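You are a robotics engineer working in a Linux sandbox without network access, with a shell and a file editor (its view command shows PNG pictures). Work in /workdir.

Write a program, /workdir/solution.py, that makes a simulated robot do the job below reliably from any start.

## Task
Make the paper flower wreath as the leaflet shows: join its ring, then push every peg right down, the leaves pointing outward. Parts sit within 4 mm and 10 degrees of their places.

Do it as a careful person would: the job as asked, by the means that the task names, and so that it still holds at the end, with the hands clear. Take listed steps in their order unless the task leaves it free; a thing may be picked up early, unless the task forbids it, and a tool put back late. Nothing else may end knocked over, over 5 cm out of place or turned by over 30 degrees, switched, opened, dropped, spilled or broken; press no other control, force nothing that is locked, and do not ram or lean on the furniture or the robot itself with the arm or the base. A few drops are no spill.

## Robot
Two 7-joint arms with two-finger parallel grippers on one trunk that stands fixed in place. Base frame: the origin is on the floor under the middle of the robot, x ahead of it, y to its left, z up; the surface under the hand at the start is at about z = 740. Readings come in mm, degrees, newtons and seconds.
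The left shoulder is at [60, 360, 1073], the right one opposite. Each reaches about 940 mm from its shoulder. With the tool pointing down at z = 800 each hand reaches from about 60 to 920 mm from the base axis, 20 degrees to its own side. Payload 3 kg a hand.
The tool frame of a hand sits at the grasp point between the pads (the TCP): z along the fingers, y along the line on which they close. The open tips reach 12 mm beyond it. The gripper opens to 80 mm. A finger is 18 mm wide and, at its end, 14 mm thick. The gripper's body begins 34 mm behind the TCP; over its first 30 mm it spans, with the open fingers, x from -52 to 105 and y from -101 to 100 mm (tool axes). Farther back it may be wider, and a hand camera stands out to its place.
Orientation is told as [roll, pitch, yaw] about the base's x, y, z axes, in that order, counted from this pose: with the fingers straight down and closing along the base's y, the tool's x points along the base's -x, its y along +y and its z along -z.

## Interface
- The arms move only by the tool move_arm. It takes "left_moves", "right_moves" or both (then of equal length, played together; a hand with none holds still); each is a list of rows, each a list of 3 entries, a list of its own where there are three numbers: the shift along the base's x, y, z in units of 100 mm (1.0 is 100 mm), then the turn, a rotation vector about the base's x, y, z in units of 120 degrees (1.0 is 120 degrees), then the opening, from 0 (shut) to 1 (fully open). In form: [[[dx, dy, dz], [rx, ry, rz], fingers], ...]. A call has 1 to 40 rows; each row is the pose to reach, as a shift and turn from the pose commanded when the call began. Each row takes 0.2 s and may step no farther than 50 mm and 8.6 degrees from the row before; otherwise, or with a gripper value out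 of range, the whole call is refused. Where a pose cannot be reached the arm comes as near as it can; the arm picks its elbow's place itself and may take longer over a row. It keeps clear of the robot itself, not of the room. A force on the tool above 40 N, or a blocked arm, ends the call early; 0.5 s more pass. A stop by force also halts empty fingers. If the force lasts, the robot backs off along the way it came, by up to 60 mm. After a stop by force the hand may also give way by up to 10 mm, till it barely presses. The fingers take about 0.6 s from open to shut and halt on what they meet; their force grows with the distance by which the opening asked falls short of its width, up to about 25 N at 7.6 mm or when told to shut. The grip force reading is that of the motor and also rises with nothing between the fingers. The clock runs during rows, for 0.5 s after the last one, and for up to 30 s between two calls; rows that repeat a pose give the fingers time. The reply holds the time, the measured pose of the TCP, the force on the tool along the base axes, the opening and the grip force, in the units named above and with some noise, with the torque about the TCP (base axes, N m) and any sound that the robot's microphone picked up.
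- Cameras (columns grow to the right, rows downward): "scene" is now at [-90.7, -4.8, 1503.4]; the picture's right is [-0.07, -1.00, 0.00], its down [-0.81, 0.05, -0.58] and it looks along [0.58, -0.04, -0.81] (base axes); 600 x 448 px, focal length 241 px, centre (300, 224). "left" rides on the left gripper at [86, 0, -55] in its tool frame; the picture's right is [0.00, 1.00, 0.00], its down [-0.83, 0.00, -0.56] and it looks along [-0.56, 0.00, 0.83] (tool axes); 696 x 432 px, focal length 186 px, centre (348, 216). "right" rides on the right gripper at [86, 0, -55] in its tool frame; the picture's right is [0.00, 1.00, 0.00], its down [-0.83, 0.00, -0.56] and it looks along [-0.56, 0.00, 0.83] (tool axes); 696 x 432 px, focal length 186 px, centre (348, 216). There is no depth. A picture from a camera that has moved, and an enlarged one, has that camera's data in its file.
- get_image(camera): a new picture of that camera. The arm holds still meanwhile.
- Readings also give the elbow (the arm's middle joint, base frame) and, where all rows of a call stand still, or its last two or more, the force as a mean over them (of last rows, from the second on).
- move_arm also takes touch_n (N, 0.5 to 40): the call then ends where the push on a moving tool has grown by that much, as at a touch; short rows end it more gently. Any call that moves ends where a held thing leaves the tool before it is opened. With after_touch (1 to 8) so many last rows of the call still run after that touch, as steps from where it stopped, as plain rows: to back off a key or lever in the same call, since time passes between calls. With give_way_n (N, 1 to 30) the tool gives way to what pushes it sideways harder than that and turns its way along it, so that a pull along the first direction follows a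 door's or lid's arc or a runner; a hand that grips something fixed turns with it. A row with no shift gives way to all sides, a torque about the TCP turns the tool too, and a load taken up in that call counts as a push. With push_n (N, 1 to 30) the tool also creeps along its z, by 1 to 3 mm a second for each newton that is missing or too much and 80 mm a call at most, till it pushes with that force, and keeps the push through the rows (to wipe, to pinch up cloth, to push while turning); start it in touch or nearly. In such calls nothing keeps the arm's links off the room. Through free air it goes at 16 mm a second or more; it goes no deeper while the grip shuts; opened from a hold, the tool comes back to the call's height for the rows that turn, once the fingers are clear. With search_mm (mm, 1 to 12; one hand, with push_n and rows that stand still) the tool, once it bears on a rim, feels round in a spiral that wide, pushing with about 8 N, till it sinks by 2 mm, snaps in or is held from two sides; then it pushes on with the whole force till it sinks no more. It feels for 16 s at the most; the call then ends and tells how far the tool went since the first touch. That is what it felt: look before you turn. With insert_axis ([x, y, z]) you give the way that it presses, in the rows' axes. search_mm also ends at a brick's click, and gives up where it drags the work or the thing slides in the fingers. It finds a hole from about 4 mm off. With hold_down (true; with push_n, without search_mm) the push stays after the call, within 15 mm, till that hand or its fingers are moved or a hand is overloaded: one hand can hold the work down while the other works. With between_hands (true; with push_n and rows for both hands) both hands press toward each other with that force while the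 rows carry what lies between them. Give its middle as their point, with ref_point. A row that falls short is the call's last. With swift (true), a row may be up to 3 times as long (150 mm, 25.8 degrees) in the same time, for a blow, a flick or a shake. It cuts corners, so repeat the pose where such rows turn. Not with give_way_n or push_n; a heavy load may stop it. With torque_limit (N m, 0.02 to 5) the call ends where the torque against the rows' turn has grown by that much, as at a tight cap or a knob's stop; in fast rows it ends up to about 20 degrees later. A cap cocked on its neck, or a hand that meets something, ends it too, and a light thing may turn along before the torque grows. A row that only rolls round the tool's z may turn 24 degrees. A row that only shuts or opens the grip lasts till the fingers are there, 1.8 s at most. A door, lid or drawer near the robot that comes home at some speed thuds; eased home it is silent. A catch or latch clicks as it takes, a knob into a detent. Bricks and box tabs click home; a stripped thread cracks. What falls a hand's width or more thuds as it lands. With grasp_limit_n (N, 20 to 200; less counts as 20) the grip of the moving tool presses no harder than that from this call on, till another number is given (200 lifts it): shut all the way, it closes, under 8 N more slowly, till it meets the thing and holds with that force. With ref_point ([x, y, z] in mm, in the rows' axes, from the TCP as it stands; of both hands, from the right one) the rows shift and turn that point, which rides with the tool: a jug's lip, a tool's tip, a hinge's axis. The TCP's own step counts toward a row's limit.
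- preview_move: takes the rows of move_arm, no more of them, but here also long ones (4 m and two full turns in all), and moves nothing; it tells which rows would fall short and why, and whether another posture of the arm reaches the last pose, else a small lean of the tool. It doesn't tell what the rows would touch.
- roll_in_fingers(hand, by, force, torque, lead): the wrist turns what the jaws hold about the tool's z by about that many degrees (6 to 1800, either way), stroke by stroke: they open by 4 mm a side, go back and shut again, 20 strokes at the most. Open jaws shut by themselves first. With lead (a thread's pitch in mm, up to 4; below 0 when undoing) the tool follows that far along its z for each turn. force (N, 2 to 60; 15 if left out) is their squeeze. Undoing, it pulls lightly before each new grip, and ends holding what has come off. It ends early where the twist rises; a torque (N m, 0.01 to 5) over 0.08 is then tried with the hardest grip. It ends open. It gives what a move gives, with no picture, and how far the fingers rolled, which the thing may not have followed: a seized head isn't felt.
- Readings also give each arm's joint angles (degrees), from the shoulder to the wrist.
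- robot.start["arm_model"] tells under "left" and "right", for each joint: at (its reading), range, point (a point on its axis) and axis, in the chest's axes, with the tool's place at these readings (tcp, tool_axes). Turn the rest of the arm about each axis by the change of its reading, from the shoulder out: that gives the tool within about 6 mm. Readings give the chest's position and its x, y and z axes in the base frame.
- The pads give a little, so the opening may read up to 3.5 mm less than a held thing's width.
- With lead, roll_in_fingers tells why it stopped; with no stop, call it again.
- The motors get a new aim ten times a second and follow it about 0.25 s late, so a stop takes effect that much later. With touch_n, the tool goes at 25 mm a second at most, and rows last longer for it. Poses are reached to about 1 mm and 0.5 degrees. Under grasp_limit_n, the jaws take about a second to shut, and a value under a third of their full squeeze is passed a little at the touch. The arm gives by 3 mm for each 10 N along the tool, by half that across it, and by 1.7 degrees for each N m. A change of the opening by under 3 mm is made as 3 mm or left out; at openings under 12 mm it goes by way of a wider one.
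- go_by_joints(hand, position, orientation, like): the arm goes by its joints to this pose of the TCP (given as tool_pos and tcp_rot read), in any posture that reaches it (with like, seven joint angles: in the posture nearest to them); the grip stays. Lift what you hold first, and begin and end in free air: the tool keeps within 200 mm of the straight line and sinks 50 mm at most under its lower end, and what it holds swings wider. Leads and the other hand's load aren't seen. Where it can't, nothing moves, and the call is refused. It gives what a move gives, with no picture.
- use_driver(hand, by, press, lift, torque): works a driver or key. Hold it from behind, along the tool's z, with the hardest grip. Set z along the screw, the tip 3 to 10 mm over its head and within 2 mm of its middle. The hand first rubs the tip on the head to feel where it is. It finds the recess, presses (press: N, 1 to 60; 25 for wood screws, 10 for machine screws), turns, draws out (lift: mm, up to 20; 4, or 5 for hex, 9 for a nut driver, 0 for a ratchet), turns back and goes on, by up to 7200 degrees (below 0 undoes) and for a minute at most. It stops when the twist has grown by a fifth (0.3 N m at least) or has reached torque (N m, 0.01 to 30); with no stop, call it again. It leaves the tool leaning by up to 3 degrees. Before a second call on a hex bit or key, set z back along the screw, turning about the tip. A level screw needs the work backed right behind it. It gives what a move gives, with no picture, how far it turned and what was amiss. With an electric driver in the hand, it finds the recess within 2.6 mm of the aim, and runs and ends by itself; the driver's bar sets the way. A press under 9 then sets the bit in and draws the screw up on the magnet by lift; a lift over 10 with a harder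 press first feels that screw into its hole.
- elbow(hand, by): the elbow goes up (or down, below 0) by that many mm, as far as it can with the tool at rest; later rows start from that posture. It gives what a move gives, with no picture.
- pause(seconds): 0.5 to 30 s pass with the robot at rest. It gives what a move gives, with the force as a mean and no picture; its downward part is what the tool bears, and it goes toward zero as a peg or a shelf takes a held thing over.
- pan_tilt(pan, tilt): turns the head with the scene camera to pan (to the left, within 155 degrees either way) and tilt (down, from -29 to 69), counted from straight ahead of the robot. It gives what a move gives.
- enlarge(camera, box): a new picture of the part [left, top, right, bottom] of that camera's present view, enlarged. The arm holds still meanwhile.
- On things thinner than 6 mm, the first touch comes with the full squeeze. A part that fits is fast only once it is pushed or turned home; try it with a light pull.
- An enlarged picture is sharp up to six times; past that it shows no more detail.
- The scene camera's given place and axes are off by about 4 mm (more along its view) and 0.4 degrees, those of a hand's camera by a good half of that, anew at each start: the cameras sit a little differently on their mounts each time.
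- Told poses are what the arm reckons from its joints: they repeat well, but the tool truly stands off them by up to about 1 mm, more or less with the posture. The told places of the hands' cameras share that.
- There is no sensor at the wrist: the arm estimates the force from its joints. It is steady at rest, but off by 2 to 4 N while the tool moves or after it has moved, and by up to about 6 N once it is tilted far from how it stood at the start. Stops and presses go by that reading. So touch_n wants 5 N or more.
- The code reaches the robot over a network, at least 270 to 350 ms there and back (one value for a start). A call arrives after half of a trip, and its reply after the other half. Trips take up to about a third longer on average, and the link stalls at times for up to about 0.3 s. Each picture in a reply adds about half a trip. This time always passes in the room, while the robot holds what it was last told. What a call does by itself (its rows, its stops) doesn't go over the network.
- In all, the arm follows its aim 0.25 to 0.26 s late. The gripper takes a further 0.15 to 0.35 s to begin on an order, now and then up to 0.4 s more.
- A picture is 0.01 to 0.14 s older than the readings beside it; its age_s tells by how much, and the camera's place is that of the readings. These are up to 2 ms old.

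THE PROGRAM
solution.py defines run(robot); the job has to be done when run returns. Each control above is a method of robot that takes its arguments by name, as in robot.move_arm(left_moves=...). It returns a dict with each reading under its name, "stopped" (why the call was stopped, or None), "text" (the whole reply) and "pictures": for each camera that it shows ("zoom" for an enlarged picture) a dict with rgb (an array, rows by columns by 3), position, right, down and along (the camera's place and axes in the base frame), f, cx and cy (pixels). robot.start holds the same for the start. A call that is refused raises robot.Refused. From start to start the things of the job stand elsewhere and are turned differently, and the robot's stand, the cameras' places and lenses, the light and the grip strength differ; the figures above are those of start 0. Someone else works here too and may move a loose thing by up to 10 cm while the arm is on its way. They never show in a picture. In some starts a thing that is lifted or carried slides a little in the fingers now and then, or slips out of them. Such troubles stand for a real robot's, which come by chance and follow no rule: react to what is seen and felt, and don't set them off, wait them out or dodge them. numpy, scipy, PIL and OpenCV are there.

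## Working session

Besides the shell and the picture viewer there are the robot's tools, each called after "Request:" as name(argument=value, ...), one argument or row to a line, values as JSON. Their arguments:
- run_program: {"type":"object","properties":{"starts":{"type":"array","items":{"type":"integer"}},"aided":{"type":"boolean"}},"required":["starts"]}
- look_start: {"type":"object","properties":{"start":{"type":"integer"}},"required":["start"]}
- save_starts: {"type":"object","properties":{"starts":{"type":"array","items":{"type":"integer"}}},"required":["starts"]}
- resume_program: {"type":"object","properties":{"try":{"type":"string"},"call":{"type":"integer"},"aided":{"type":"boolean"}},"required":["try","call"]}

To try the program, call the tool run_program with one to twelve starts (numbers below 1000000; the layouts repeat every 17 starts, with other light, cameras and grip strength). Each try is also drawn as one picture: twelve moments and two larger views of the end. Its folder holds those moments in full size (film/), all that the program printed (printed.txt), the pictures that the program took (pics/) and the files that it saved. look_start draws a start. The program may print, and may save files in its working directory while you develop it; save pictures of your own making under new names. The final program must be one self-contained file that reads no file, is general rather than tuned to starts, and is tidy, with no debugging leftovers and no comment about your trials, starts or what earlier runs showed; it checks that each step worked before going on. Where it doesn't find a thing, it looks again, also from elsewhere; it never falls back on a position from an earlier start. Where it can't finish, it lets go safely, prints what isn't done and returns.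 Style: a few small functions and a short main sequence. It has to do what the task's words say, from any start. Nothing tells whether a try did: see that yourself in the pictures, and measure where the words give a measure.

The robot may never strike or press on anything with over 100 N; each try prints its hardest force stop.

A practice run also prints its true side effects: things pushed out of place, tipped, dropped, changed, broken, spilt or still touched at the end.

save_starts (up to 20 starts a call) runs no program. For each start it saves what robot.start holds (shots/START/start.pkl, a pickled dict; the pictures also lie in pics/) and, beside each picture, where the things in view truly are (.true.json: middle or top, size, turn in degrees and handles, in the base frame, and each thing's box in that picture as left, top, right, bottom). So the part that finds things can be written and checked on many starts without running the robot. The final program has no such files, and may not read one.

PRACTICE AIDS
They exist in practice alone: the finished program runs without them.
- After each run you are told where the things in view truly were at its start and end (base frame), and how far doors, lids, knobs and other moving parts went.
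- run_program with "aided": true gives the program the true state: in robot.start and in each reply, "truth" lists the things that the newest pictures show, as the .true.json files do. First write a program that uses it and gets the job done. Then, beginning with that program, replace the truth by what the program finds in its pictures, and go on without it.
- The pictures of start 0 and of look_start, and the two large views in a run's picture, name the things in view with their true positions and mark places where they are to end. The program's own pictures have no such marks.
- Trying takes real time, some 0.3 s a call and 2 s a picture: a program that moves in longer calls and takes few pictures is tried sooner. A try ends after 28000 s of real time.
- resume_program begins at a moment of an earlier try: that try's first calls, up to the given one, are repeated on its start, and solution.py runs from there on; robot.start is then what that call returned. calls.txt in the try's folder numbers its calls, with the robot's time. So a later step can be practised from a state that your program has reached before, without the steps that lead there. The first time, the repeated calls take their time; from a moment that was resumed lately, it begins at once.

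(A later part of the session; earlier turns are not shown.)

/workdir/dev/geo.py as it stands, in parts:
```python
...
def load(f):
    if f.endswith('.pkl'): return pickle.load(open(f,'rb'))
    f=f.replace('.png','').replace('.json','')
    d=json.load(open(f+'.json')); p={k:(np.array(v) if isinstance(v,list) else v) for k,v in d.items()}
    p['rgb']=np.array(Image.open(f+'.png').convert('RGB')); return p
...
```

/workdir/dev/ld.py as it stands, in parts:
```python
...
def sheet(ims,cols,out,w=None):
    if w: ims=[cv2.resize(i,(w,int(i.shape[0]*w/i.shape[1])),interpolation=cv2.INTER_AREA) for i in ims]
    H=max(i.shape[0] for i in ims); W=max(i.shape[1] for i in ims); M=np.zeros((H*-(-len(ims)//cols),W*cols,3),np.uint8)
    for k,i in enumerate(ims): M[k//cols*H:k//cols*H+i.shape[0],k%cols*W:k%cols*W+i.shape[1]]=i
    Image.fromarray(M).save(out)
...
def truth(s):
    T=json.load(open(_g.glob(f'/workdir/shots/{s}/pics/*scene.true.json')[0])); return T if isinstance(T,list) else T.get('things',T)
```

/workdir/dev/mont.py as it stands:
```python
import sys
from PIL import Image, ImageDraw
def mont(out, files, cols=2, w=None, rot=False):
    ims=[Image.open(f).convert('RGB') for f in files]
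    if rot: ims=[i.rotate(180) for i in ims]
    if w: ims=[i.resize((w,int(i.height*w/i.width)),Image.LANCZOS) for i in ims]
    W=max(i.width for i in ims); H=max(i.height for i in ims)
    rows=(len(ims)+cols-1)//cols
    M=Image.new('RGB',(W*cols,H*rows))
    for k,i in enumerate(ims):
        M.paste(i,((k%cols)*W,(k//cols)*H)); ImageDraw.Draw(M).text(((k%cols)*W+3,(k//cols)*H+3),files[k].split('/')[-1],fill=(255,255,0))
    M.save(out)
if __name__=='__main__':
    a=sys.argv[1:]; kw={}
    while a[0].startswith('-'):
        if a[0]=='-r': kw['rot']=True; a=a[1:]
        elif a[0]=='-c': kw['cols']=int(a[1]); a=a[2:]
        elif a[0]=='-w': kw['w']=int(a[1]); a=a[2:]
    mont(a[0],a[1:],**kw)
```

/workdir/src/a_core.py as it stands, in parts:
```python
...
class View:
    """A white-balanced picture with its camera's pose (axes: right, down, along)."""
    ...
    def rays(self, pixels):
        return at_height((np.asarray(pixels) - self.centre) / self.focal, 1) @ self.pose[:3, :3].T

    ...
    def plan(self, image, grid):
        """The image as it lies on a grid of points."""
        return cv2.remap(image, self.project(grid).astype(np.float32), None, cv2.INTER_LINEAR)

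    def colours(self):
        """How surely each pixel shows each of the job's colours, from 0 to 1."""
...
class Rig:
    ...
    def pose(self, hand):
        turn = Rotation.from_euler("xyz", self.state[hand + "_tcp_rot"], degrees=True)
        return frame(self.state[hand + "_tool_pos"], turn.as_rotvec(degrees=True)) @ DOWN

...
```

```bash
cd /workdir; cat dev/ld.py; cat src/exp2.py; ls runs; nproc; free -g
```

```text
import sys; sys.path.insert(0,'/workdir')
import glob as _g
for _f in sorted(_g.glob('/workdir/src/[a-y]_*.py'))+['/workdir/src/z_dbg.py']: exec(compile(open(_f).read(),_f,'exec'))
def undump(name):
    d=pickle.load(open(name+'.pkl','rb')); v=View.__new__(View); vars(v).update(d.pop('view'))
    v.rgb=np.float32(Image.open(name+'.png'))/215; return v,d
def draw_arcs(v,poses,out,tabs=None,dz=(0,)):
    im=np.uint8((v.rgb*215).clip(0,255)).copy(); im=cv2.resize(im,None,fx=2,fy=2)
    for k,T in enumerate(poses):
        for z in dz:
            for l in arc_outline(bool(tabs and tabs[k])): cv2.polylines(im,[np.int32((v.project(carry(T,at_height(l,z)))*2+.5)*16)],True,[(255,0,0),(0,0,255),(255,255,0),(255,0,255)][k%4],1,cv2.LINE_AA,4)
    Image.fromarray(im).save(out)
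PAL=dict(green=(0,200,0),yellow=(255,230,0),wood=(200,120,60),magenta=(255,0,255),red=(255,0,0),mat=(0,70,110),white=(255,255,255))
def cimg(c): return np.uint8(sum(c[k][...,None]*np.array(PAL[k]) for k in c if k in PAL).clip(0,255))
def sheet(ims,cols,out,w=None):
    if w: ims=[cv2.resize(i,(w,int(i.shape[0]*w/i.shape[1])),interpolation=cv2.INTER_AREA) for i in ims]
    H=max(i.shape[0] for i in ims); W=max(i.shape[1] for i in ims); M=np.zeros((H*-(-len(ims)//cols),W*cols,3),np.uint8)
    for k,i in enumerate(ims): M[k//cols*H:k//cols*H+i.shape[0],k%cols*W:k%cols*W+i.shape[1]]=i
    Image.fromarray(M).save(out)
def u8(v): return np.uint8((v.rgb*215).clip(0,255))
import json
def truth(s):
    T=json.load(open(_g.glob(f'/workdir/shots/{s}/pics/*scene.true.json')[0])); return T if isinstance(T,list) else T.get('things',T)
def run(robot):
    robot = Spy(robot); rig = Rig(robot); h = 'left'
    rig.move('right', tool_pose((380, -330, 1220)))
    hanger, n = calibrate(rig, h, frame((456, -25, 767)))
    def F(): return rig.state[h + '_contact_force']
    def probe(goal, zs, tag):
        s = tag + ' '
        for z in zs:
            rig.state = robot.move_arm(left_moves=[[[0, 0, (z - probe.z) / 100], [0, 0, 0], 0]] * 3); probe.z = z
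            d = (rig.pose(h) - goal)[:3, 3]; s += f'{z}:{d[2]:.1f}/{F()[2]:.0f} '
        print(s, d[:2], np.round(F()[:2]), rig.gap(h))
    # marigold
    rig.travel(h, tool_pose((403, 262, 784)), opening=62); rig.stay(h, 0)
    goal = tool_pose(carry(hanger, (*polar(MID_RADIUS, 20), 784 - 750)))   # tip on the top face
    for off in (0, 1.2, 2.2):
        hanger = fit_arc([rig.look(h, arc_middle(hanger), 70)], hanger, True)[0] if off else hanger
        goal = tool_pose(carry(hanger, (*polar(MID_RADIUS, 20), 784 - 750)))
        g = frame((0, off, 0)) @ goal
        rig.travel(h, lift(4) @ g); rig.settle(h, lift(4) @ g, (0, 0, 34), .3); probe.z = 4
        probe(goal, (0, -2, -4, -6, -8, -10, -12, -14, -16, -18) if not off else (0, -2, -4, -7), f'mar{off}')
        if off == 0: dump('mar_in', rig.look(h, goal[:3, 3], 70))
        probe(goal, (-14, -12, -9, -4, 2) if not off else (4,), ' out')
        rig.move(h, lift(30) @ goal); dump(f'mar{off}', rig.look(h, goal[:3, 3], 70))
        print('hanger', six(fit_arc([rig.look(h, arc_middle(hanger), 70)], hanger, True)[0]))
002_start1
003_start0
004_start0
005_start0
006_start0
006_start6
006_start7
006_start8
007_start0
007_start1
007_start10
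007_start11
007_start2
007_start3
007_start4
007_start5
007_start6
007_start7
007_start8
007_start9
008_start12
008_start13
008_start14
008_start15
008_start16
009_start0
010_start0
011_start0
012_start0
013_start0
014_start0
015_start0
016_start0
016_start1
017_start0
017_start1
018_start0
2
               total        used        free      shared  buff/cache   available
Mem:               3           0           3           0           0           3
Swap:              0           0           0
```

View /workdir/start0/pics/000_scene.png

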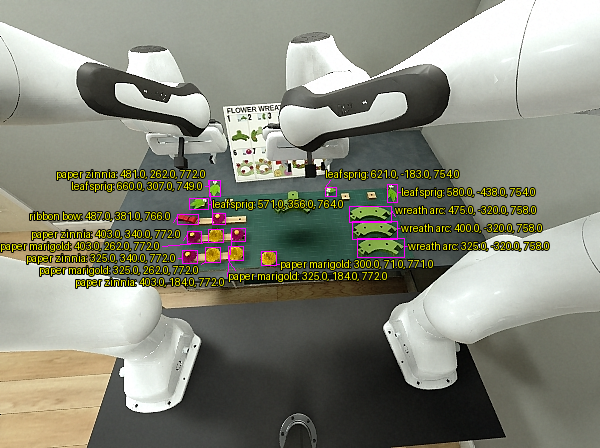

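```bash
cd /workdir && ls runs/007_start0 runs/005_start0 runs/018_start0 dev; python3 - <<'E'
exec(open('dev/ld.py').read())
for t in truth(5): print(t)
E
```

```text
dev:
arcfit.py
base.py
geo.py
ld.py
mont.py

runs/005_start0:
bow0.pkl
bow0.png
bow0_z.pkl
bow0_z.png
bow90.pkl
bow90.png
bow90_z.pkl
bow90_z.png
bow_own.pkl
bow_own.png
bow_own_z.pkl
bow_own_z.png
calls.txt
film
film.png
grip0.pkl
grip0.png
grip0_z.pkl
grip0_z.png
grip90.pkl
grip90.png
grip90_z.pkl
grip90_z.png
grip90_zz.pkl
grip90_zz.png
mar0.pkl
mar0.png
mar0_z.pkl
mar0_z.png
mar90.pkl
mar90.png
mar90_z.pkl
mar90_z.png
mar_own.pkl
mar_own.png
mar_own_z.pkl
mar_own_z.png
pics
printed.txt
solution.py
spr0.pkl
spr0.png
spr0_z.pkl
spr0_z.png
spr90.pkl
spr90.png
spr90_z.pkl
spr90_z.png
spr_own.pkl
spr_own.png
spr_own_z.pkl
spr_own_z.png
zin0.pkl
zin0.png
zin0_z.pkl
zin0_z.png
zin90.pkl
zin90.png
zin90_z.pkl
zin90_z.png
zin_own.pkl
zin_own.png
zin_own_z.pkl
zin_own_z.png

runs/007_start0:
calls.txt
film
film.png
pics
printed.txt
sc.pkl
sc.png
sc_l.pkl
sc_l.png
sc_m.pkl
sc_m.png
sc_r.pkl
sc_r.png
solution.py

runs/018_start0:
calls.txt
film
film.png
log.txt
mar0.pkl
mar0.png
mar1.2.pkl
mar1.2.png
mar2.2.pkl
mar2.2.png
mar_in.pkl
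mar_in.png
pics
printed.txt
solution.py
spy.txt
{'name': 'wreath arc', 'centre': [326.0, -269.0, 758.0], 'size': [166.0, 70.0, 18.0], 'yaw': -90.0, 'tilt': 0, 'foot_top_z': [749.0, 767.0], 'box': [368, 250, 418, 272]}
{'name': 'wreath arc', 'centre': [401.0, -269.0, 758.0], 'size': [166.0, 70.0, 18.0], 'yaw': -90.0, 'tilt': 0, 'foot_top_z': [749.0, 767.0], 'box': [367, 233, 415, 253]}
{'name': 'wreath arc', 'centre': [476.0, -269.0, 758.0], 'size': [166.0, 70.0, 18.0], 'yaw': -90.0, 'tilt': 0, 'foot_top_z': [749.0, 767.0], 'box': [366, 217, 411, 236]}
{'name': 'leaf sprig', 'centre': [568.0, 337.0, 758.0], 'size': [74.0, 49.0, 33.0], 'yaw': -161.0, 'tilt': 15, 'foot_top_z': [733.0, 783.0], 'box': [236, 185, 248, 202]}
{'name': 'leaf sprig', 'centre': [573.0, 242.0, 758.0], 'size': [74.0, 49.0, 33.0], 'yaw': -176.0, 'tilt': 15, 'foot_top_z': [733.0, 783.0], 'box': [257, 186, 269, 203]}
{'name': 'leaf sprig', 'centre': [624.0, -212.0, 754.0], 'size': [74.0, 49.0, 33.0], 'yaw': -58.0, 'tilt': 28, 'foot_top_z': [719.0, 789.0], 'box': [364, 193, 377, 201]}
{'name': 'leaf sprig', 'centre': [632.0, -317.0, 754.0], 'size': [74.0, 49.0, 33.0], 'yaw': -3.0, 'tilt': 23, 'foot_top_z': [725.0, 783.0], 'box': [390, 194, 402, 204]}
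{'name': 'paper zinnia', 'centre': [325.0, 390.0, 772.0], 'size': [48.0, 48.0, 44.0], 'yaw': -90.0, 'tilt': 0, 'foot_top_z': [750.0, 794.0], 'box': [202, 233, 216, 245]}
{'name': 'paper marigold', 'centre': [325.0, 312.0, 772.0], 'size': [48.0, 48.0, 44.0], 'yaw': -90.0, 'tilt': 0, 'foot_top_z': [750.0, 794.0], 'box': [222, 235, 237, 248]}
{'name': 'paper zinnia', 'centre': [403.0, 390.0, 772.0], 'size': [48.0, 48.0, 44.0], 'yaw': -90.0, 'tilt': 0, 'foot_top_z': [750.0, 794.0], 'box': [209, 216, 222, 228]}
{'name': 'paper marigold', 'centre': [409.0, -86.0, 771.0], 'size': [48.0, 48.0, 44.0], 'yaw': -53.0, 'tilt': 0, 'foot_top_z': [749.0, 793.0], 'box': [334, 226, 348, 239]}
{'name': 'paper zinnia', 'centre': [372.0, 63.0, 771.0], 'size': [48.0, 48.0, 44.0], 'yaw': -102.0, 'tilt': 0, 'foot_top_z': [749.0, 793.0], 'box': [293, 231, 307, 243]}
{'name': 'paper marigold', 'centre': [403.0, 312.0, 772.0], 'size': [48.0, 48.0, 44.0], 'yaw': -90.0, 'tilt': 0, 'foot_top_z': [750.0, 794.0], 'box': [229, 218, 243, 230]}
{'name': 'paper zinnia', 'centre': [481.0, 312.0, 772.0], 'size': [48.0, 48.0, 44.0], 'yaw': -90.0, 'tilt': 0, 'foot_top_z': [750.0, 794.0], 'box': [235, 203, 247, 213]}
{'name': 'paper marigold', 'centre': [304.0, 160.0, 771.0], 'size': [48.0, 48.0, 44.0], 'yaw': 14.0, 'tilt': 0, 'foot_top_z': [749.0, 793.0], 'box': [263, 244, 278, 258]}
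{'name': 'ribbon bow', 'centre': [481.0, 390.0, 767.0], 'size': [73.0, 26.0, 33.0], 'yaw': -90.0, 'tilt': 0, 'foot_top_z': [750.0, 783.0], 'box': [212, 202, 232, 210]}
```

```bash
cd /workdir && python3 dev/mont.py -c 2 -w 800 /tmp/m.png runs/007_start5/sc_l.png runs/007_start5/sc_r.png runs/008_start12/sc_l.png runs/008_start12/sc_r.png; cat runs/007_start5/solution.py | tail -20; python3 - <<'E'
import pickle
d=pickle.load(open('/workdir/runs/007_start5/sc_l.pkl','rb')); print({k:(v.shape if hasattr(v,'shape') and v.ndim>1 else v) for k,v in d.items()})
E
```

```text
    def zoom(s, cam, P, rad, name=None):
        p = s.last
        d = np.array(P)-p['position']; z = d@p['along']
        u = p['cx']+p['f']*(d@p['right'])/z; v = p['cy']+p['f']*(d@p['down'])/z
        H,W = p['rgb'].shape[:2]
        hh = min(max(p['f']*rad/z, H/12),H/2); ww = hh*W/H
        u = np.clip(u, ww, W-ww); v=np.clip(v,hh,H-hh)
        r = s.r.enlarge(camera=cam, box=[int(u-ww),int(v-hh),int(u+ww),int(v+hh)])
        q = r['pictures']['zoom']; q['truth']=r.get('truth'); q['st']=p['st']
        if name: s.save(q,name)
        return q
def run(robot):
    b = Bot(robot); b.rep=lambda *a:None
    b.go('left', [380, 360, 1220]); b.go('right', [380, -330, 1220])
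    b.st=robot.pan_tilt(pan=0,tilt=50)
    b.pic('scene','sc'); b.zoom('scene',[560,300,750],250,'sc_l'); b.zoom('scene',[560,-200,750],250,'sc_r');  b.zoom('scene',[600,50,750],380,'sc_m')
    if robot.start['left_tool_pos'][0]==505.7:
        for rows in ([[[3,0,-3],[0,0,0],1]], [[[3,0,-3],[0,0,0],1],[[8,0,-3],[0,0,0],1]], [[[1,0,-3],[0,0,-1.2],1]]):
            r=robot.preview_move(right_moves=rows); print({k:v for k,v in r.items() if k!='truth'})
        print(b.st['text'])
{'position': array([-8.6100e+01, -1.0000e-01,  1.5092e+03]), 'right': array([-7.e-04, -1.e+00,  0.e+00]), 'down': array([-7.657e-01,  5.000e-04, -6.432e-01]), 'along': array([ 6.432e-01, -4.000e-04, -7.657e-01]), 'f': 893.6, 'cx': 569.8, 'cy': 231.5, 'age_s': 0.051, 'rgb': (448, 600, 3), 'truth': None, 'st': {'stopped': None, 'text': 't: 6.4\nleft_tool_pos: [379.8, 359.6, 1220.2]\nleft_tcp_rot: [0.0, 0.0, 0.1]\nleft_contact_force: [-2.5, 0.1, -0.8]\nleft_wrist_torque: [0.06, -0.15, -0.1]\nleft_finger_gap: 79.9\nleft_gripper_force: 0.0\nleft_joint angles: [-2.3, -43.0, 1.6, 135.3, 1.1, 87.7, -1.1]\nleft_elbow: [-95.1, 351.1, 1360.1]\nright_tool_pos: [379.7, -330.1, 1219.5]\nright_tcp_rot: [0.0, 0.0, 0.0]\nright_contact_force: [0.0, -0.2, -0.3]\nright_wrist_torque: [0.07, -0.04, -0.23]\nright_finger_gap: 79.9\nright_gripper_force: 0.1\nright_joint angles: [11.6, -43.0, -4.2, 135.3, -2.9, 87.6, 8.6]\nright_elbow: [-90.9, -397.1, 1360.0]\nchest position: [-0.1, 0.3, 1072.8]\nchest axes: [[1.0, 0.0, 0.0], [0.0, 1.0, 0.0], [0.0, 0.0, 1.0]]\nhead pan, tilt: [0.0, 50.0]', 't': 6.4, 'left_tool_pos': [379.8, 359.6, 1220.2], 'left_tcp_rot': [0.0, 0.0, 0.1], 'left_contact_force': [-2.5, 0.1, -0.8], 'left_wrist_torque': [0.06, -0.15, -0.1], 'left_finger_gap': 79.9, 'left_gripper_force': 0.0, 'left_joint angles':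 [-2.3, -43.0, 1.6, 135.3, 1.1, 87.7, -1.1], 'left_elbow': [-95.1, 351.1, 1360.1], 'right_tool_pos': [379.7, -330.1, 1219.5], 'right_tcp_rot': [0.0, 0.0, 0.0], 'right_contact_force': [0.0, -0.2, -0.3], 'right_wrist_torque': [0.07, -0.04, -0.23], 'right_finger_gap': 79.9, 'right_gripper_force': 0.1, 'right_joint angles': [11.6, -43.0, -4.2, 135.3, -2.9, 87.6, 8.6], 'right_elbow': [-90.9, -397.1, 1360.0], 'chest position': [-0.1, 0.3, 1072.8], 'chest axes': [[1.0, 0.0, 0.0], [0.0, 1.0, 0.0], [0.0, 0.0, 1.0]], 'head pan, tilt': [0.0, 50.0]}}
```

View /tmp/m.png

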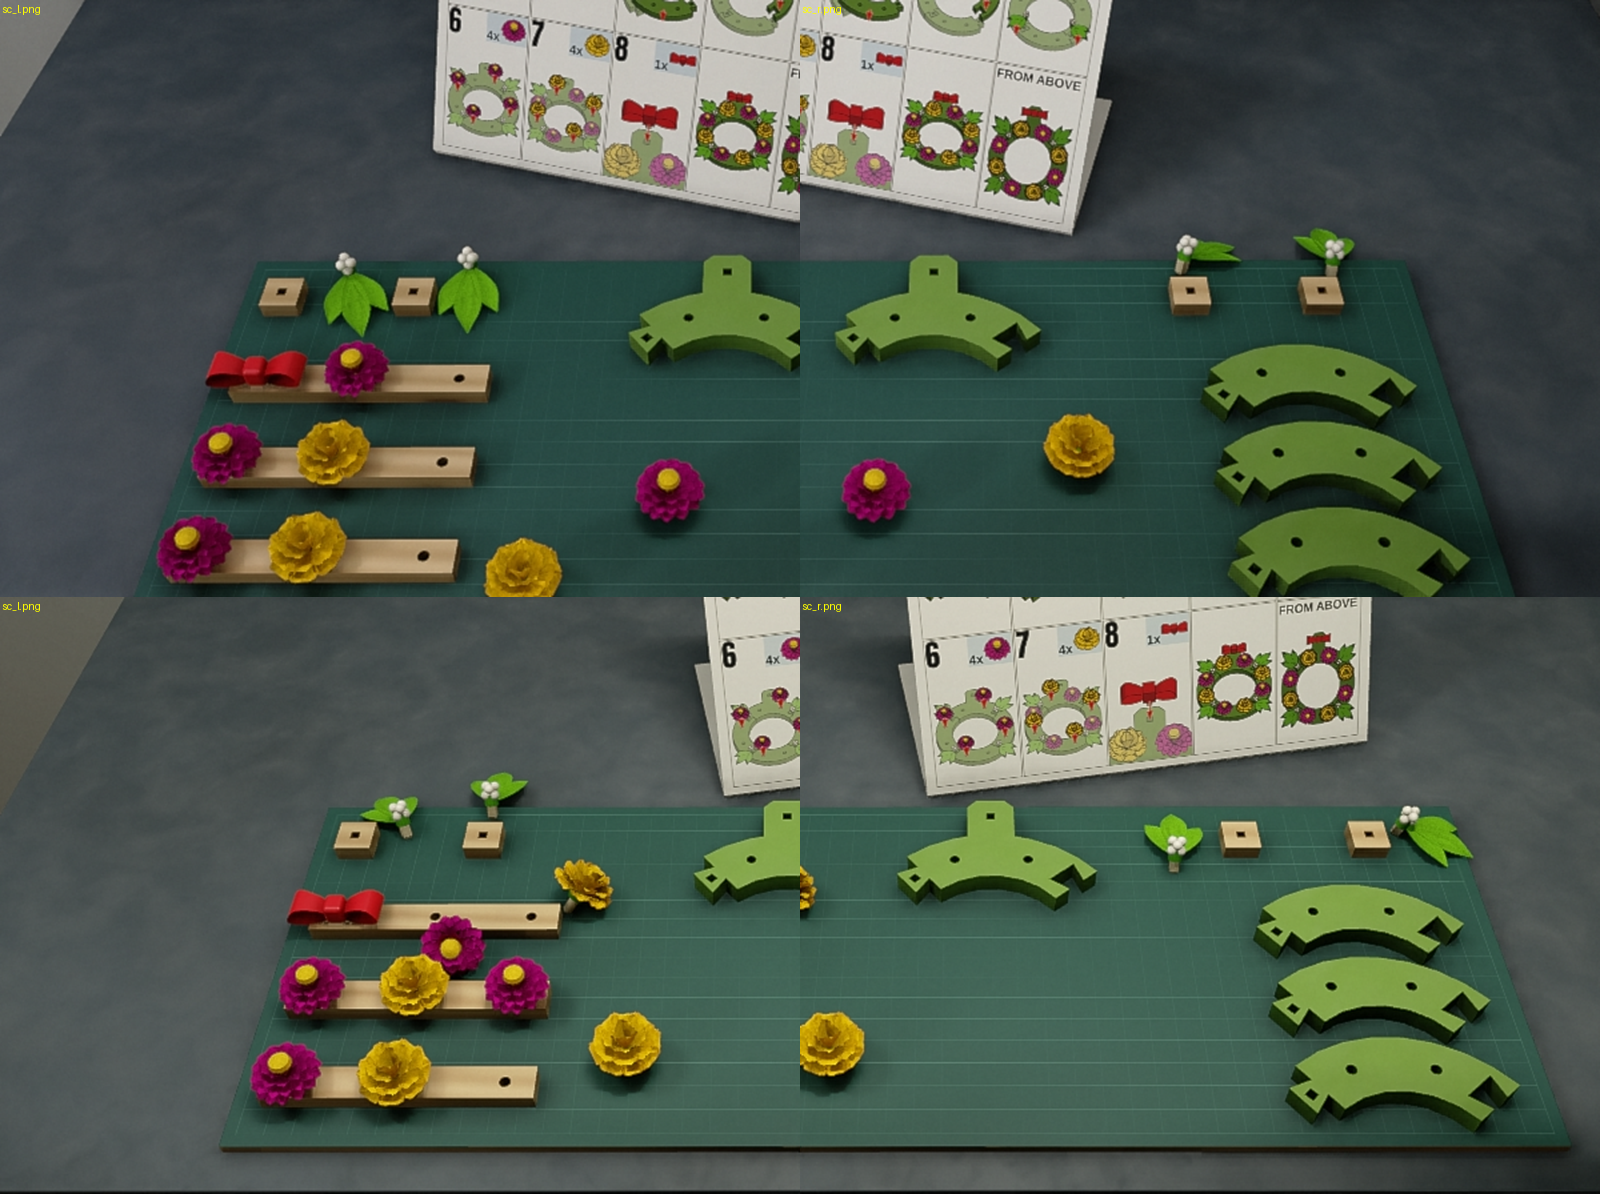

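```bash
cd /workdir && python3 - <<'E'
exec(open('dev/ld.py').read())
for s in range(17):
    T=truth(s); a=[t for t in T if 'arc' in t['name']]; dx=min(t['centre'][0] for t in a)-325; dy=a[0]['centre'][1]+320
    o=f'{s} ring({456+dx:.0f},{dy-25:.0f}) '
    for t in T:
        if 'arc' in t['name']: continue
        c=t['centre']
        if t['tilt']==0 and t['yaw']==-90 and 'sprig' not in t['name']: continue
        o+=f"{t['name'].split()[-1][:3]}({c[0]-456-dx:.0f},{c[1]-dy+25:.0f},{c[2]:.0f};{t['yaw']:.0f},{t['tilt']}) "
    print(o, len(T))
E
```

```text
0 ring(456,-25) spr(115,381,764;101,5) spr(204,332,749;176,15) spr(165,-158,754;-25,23) spr(124,-413,754;-175,28) mar(-156,96,771;-49,0) bow(31,406,766;-107,0)  16
1 ring(456,-25) spr(104,349,764;57,2) spr(283,367,749;8,15) spr(163,-212,760;177,6) spr(134,-379,758;-158,15) zin(-161,398,766;-157,47) mar(-105,193,771;148,0) zin(-159,100,771;35,0) mar(-13,191,771;-136,0)  16
2 ring(456,125) spr(124,316,758;21,15) spr(332,269,749;60,15) spr(165,-226,753;113,7) spr(153,-357,758;75,15) mar(-145,-91,771;41,0) zin(-162,44,771;76,0) zin(-140,154,771;-115,0) mar(-15,213,771;26,0) bow(24,404,766;-16,0)  16
3 ring(506,25) spr(187,321,749;84,15) spr(166,207,753;114,7) spr(113,-213,764;-11,2) spr(148,-341,761;167,8) zin(-129,462,762;-141,180) mar(-151,297,771;-54,0) mar(-89,3,771;-132,0) zin(-114,117,771;128,0) bow(-131,209,768;-67,0)  16
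4 ring(557,26) spr(150,389,764;160,46) spr(155,259,755;58,29) spr(120,-185,760;162,20) spr(115,-356,765;-90,4) mar(-168,196,771;-66,0) zin(-88,174,771;78,0) zin(-153,63,771;-157,0) bow(50,360,765;-159,31)  16
5 ring(457,26) spr(111,311,758;-161,15) spr(116,216,758;-176,15) spr(167,-238,754;-58,28) spr(175,-343,754;-3,23) mar(-48,-112,771;-53,0) zin(-85,37,771;-102,0) mar(-153,134,771;14,0)  16
6 ring(656,-24) spr(116,341,765;-90,4) spr(108,153,758;-19,15) spr(134,-167,758;38,15) spr(150,-331,758;65,28) zin(-162,359,771;149,0) mar(-34,-88,771;72,0) zin(-145,-37,771;-101,0) mar(-122,99,771;-123,0) bow(70,389,760;92,91)  16
7 ring(507,-24) spr(188,371,753;51,26) spr(63,149,758;64,15) spr(331,-284,749;5,15) spr(101,-361,758;-47,15) mar(-138,-27,771;89,0) mar(-120,125,771;-125,0)  16
8 ring(456,125) spr(94,388,760;55,23) spr(137,187,758;39,15) spr(48,-142,758;-154,15) spr(116,-355,765;-90,4) mar(-87,-79,771;-50,0) zin(-93,203,771;10,0) bow(-122,111,766;134,0)  16
9 ring(606,26) spr(116,341,765;-90,4) spr(283,296,749;-166,15) spr(148,-149,758;103,15) spr(150,-340,759;17,23) mar(-153,127,771;-98,0) zin(-93,-81,771;123,0) mar(41,133,771;-69,0)  16
10 ring(557,26) spr(162,363,753;146,7) spr(147,167,758;87,15) spr(297,-363,749;43,15) spr(129,-398,753;66,7) zin(-162,386,771;155,0) mar(-146,-77,771;157,0) zin(-84,49,771;125,0) mar(-171,21,771;139,0)  16
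11 ring(506,-25) spr(200,336,749;47,15) spr(147,197,758;90,15) spr(130,-152,758;134,15) spr(116,-355,765;-90,4) zin(-159,358,771;-150,0) mar(-161,279,771;-121,0) mar(-168,79,771;13,0) zin(-159,-13,771;56,0) mar(-81,105,771;99,0)  16
12 ring(507,-24) spr(152,349,755;36,22) spr(181,259,754;0,23) spr(117,-159,758;-5,15) spr(116,-383,758;-114,16) mar(-107,121,771;38,0) mar(-54,286,772;-91,0) zin(-9,266,766;-11,47) mar(49,170,766;-73,47)  16
13 ring(457,-24) spr(154,311,758;-74,15) spr(150,209,758;111,15) spr(167,-215,753;176,7) spr(146,-366,753;-145,7) zin(-155,378,771;-33,0) mar(-115,151,771;1,0) zin(-136,74,771;-12,0) mar(33,123,771;100,0) bow(37,439,750;-170,63)  16
14 ring(556,126) spr(88,377,760;62,21) spr(202,254,749;-2,15) spr(156,-187,753;125,7) spr(141,-371,758;85,15) mar(-96,149,771;-38,0) zin(-50,-81,771;146,0) mar(56,219,766;-29,47)  16
15 ring(507,76) spr(160,347,758;-86,15) spr(110,248,764;3,4) spr(155,-249,754;43,27) spr(115,-356,765;-90,4) mar(-134,74,771;169,0) zin(-110,-9,771;155,0) mar(-91,174,771;-24,0) bow(54,361,759;-86,62)  16
16 ring(556,-24) spr(116,382,764;-110,2) spr(125,160,758;-123,15) spr(119,-188,764;-100,2) spr(158,-389,756;-81,18) zin(-154,354,771;-17,0) mar(-118,175,771;149,0) zin(-79,94,771;80,0) bow(23,398,766;-148,0)  16
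```

```bash
cd /workdir
python3 dev/mont.py -r -c 3 -w 560 /tmp/m.png runs/005_start0/{spr0,spr90,spr_own,bow0,bow90,bow_own,zin0,mar90,mar_own}_z.png; tail -32 runs/005_start0/solution.py
```

```text
def show(b,name):
    # left hand shows what it holds to the right camera
    b.go('left',[450,120,1000],[0,0,0])
    for yaw in (0,90):
        b.go('left',[450,120,1000],[0,0,yaw])
        b.pic('right',f'{name}{yaw}'); b.zoom('right',[450,120,990],32,f'{name}{yaw}_z')
    b.pic('left',f'{name}_own'); b.zoom('left',[450,120,990],32,f'{name}_own_z')
    b.go('left',[450,120,1000],[0,0,0])
def run(robot):
    b = Bot(robot)
    b.go('right', [450, -200, 1000],[0,0,90]); 
    b.go('right', [450, -70, 1000],Rot.from_euler('z',90,degrees=True)*Rot.from_euler('y',-56,degrees=True))
    b.go('left',[450,160,1000],[0,0,0],grip=0.3)
    b.pic('right','grip0');b.zoom('right',[450,160,1040],110,'grip0_z')
    b.go('left',[450,160,1000],[0,0,90])
    b.pic('right','grip90');b.zoom('right',[450,160,1040],110,'grip90_z');b.zoom('right',[450,160,1010],35,'grip90_zz')
    b.go('right', [450, -20, 1000])
    # marigold
    b.go('left',[325,184,860],[0,0,0],grip=0.85); b.go('left',[325,184,784],step=15); b.go('left',[325,184,784],grip=0,grasp_limit_n=20); b.go('left',[325,184,784]); b.go('left',[325,184,860],step=10)
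    show(b,'mar')
    b.go('left',[325,184,860],[0,0,0]); b.go('left',[325,184,784],step=10,touch_n=8); b.go('left',[325,184,784],grip=0.85); b.go('left',[325,184,860])
    # zinnia
    b.go('left',[403,184,860],[0,0,0],grip=0.85); b.go('left',[403,184,784],step=15); b.go('left',[403,184,784],grip=0); b.go('left',[403,184,784]); b.go('left',[403,184,860],step=10)
    show(b,'zin')
    b.go('left',[403,184,860],[0,0,0]); b.go('left',[403,184,784],step=10,touch_n=8); b.go('left',[403,184,784],grip=0.85); b.go('left',[403,184,860])
    # bow
    b.go('left',[487,381,860],[0,0,73],grip=0.6); b.go('left',[487,381,776],step=15); b.go('left',[487,381,776],grip=0); b.go('left',[487,381,776]); b.go('left',[487,381,860],step=10)
    show(b,'bow')
    b.go('left',[487,381,860],[0,0,73]); b.go('left',[487,381,776],step=10,touch_n=8); b.go('left',[487,381,776],grip=0.6); b.go('left',[487,381,860])
    # sprig
    b.go('left',[576,330,860],[0,0,101],grip=0.5); b.go('left',[576,330,782],step=15); b.go('left',[576,330,782],grip=0); b.go('left',[576,330,782]); b.go('left',[576,330,860],step=10)
    show(b,'spr')
```

View /tmp/m.png

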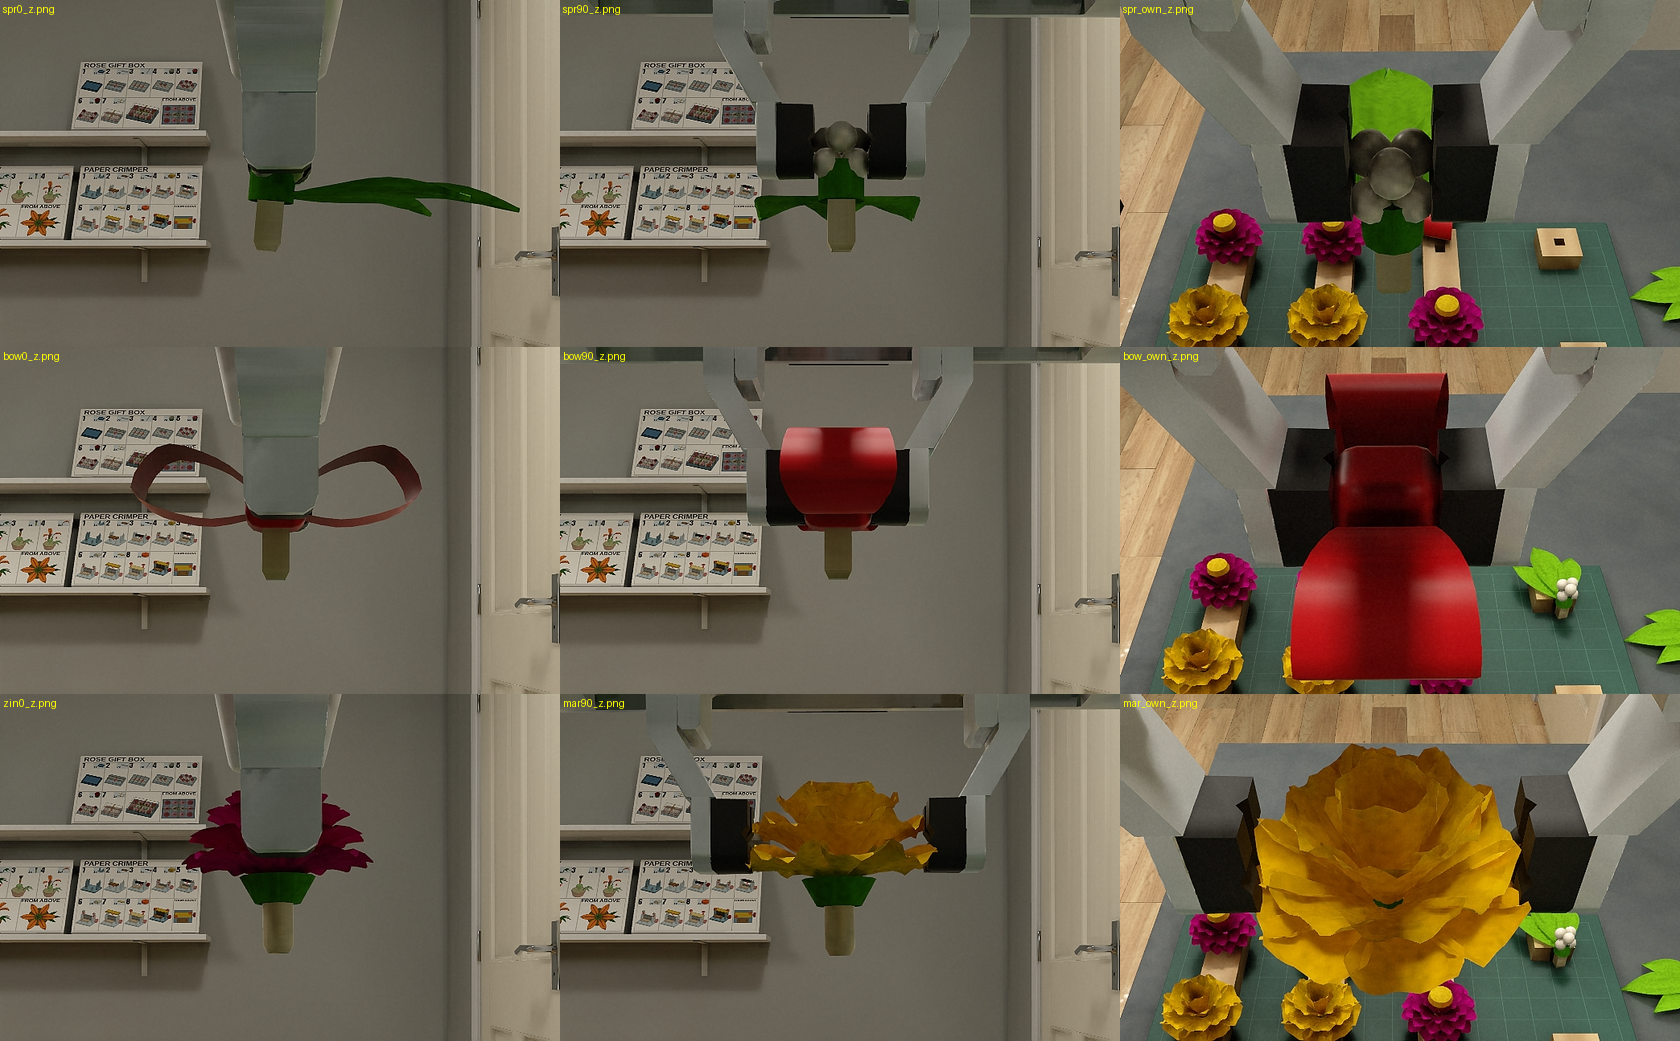

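```bash
cd /workdir && cat > /tmp/r.py <<'E'
exec(open('dev/ld.py').read())
ims=[]
def grid(im,x0,z1,sc):
    for x in range(-80,81,10):
        u=int((x-x0)*sc); cv2.line(im,(u,0),(u,im.shape[0]),(0,120,255) if x else (255,255,0),1)
    for z in range(-40,60,10):
        u=int((z1-z)*sc); cv2.line(im,(0,u),(im.shape[1],u),(0,120,255) if z else (255,255,0),1)
for n,x0,x1 in (('spr0',-15,70),('spr90',-42,43),('bow0',-42,43),('bow90',-42,43),('zin0',-42,43),('mar90',-42,43)):
    p=pickle.load(open(f'runs/005_start0/{n}_z.pkl','rb')); v=View(p,white=150.)
    c=v.colours(); 
    # tip pixel by hand from montage
    tip={'spr0':(267,251),'spr90':(281,251),'bow0':(275,233),'bow90':(278,232),'zin0':(278,259),'mar90':(280,261)}[n]
    px=np.array([695,431])-np.array(tip)*696/560
    r=v.rays(px); P=v.pose[:3,3]+r*(120-v.pose[1,3])/r[1]
    xs=np.arange(x0,x1,.1); zs=np.arange(47,-3,-.1)
    G=P+np.stack([xs[None]+0*zs[:,None],0*xs[None]+0*zs[:,None],zs[:,None]+0*xs[None]],-1)
    im=np.uint8((v.plan(v.rgb,G)*255).clip(0,255)).copy(); grid(im,x0,47,10); ims.append(im); print(n,P,v.pose[:3,3])
sheet(ims,2,'/tmp/m.png')
E
python3 /tmp/r.py
```

```text
spr0 [447.56 120.   969.  ] [ 450.6 -112.8  960.8]
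spr90 [451.17 120.   969.  ] [ 450.6 -112.8  960.8]
bow0 [449.64 120.   973.67] [ 450.6 -112.8  960.8]
bow90 [450.42 120.   973.92] [ 450.6 -112.8  960.8]
zin0 [450.44 120.   966.93] [ 450.6 -112.8  960.8]
mar90 [450.93 120.   966.41] [ 450.6 -112.8  960.8]
```

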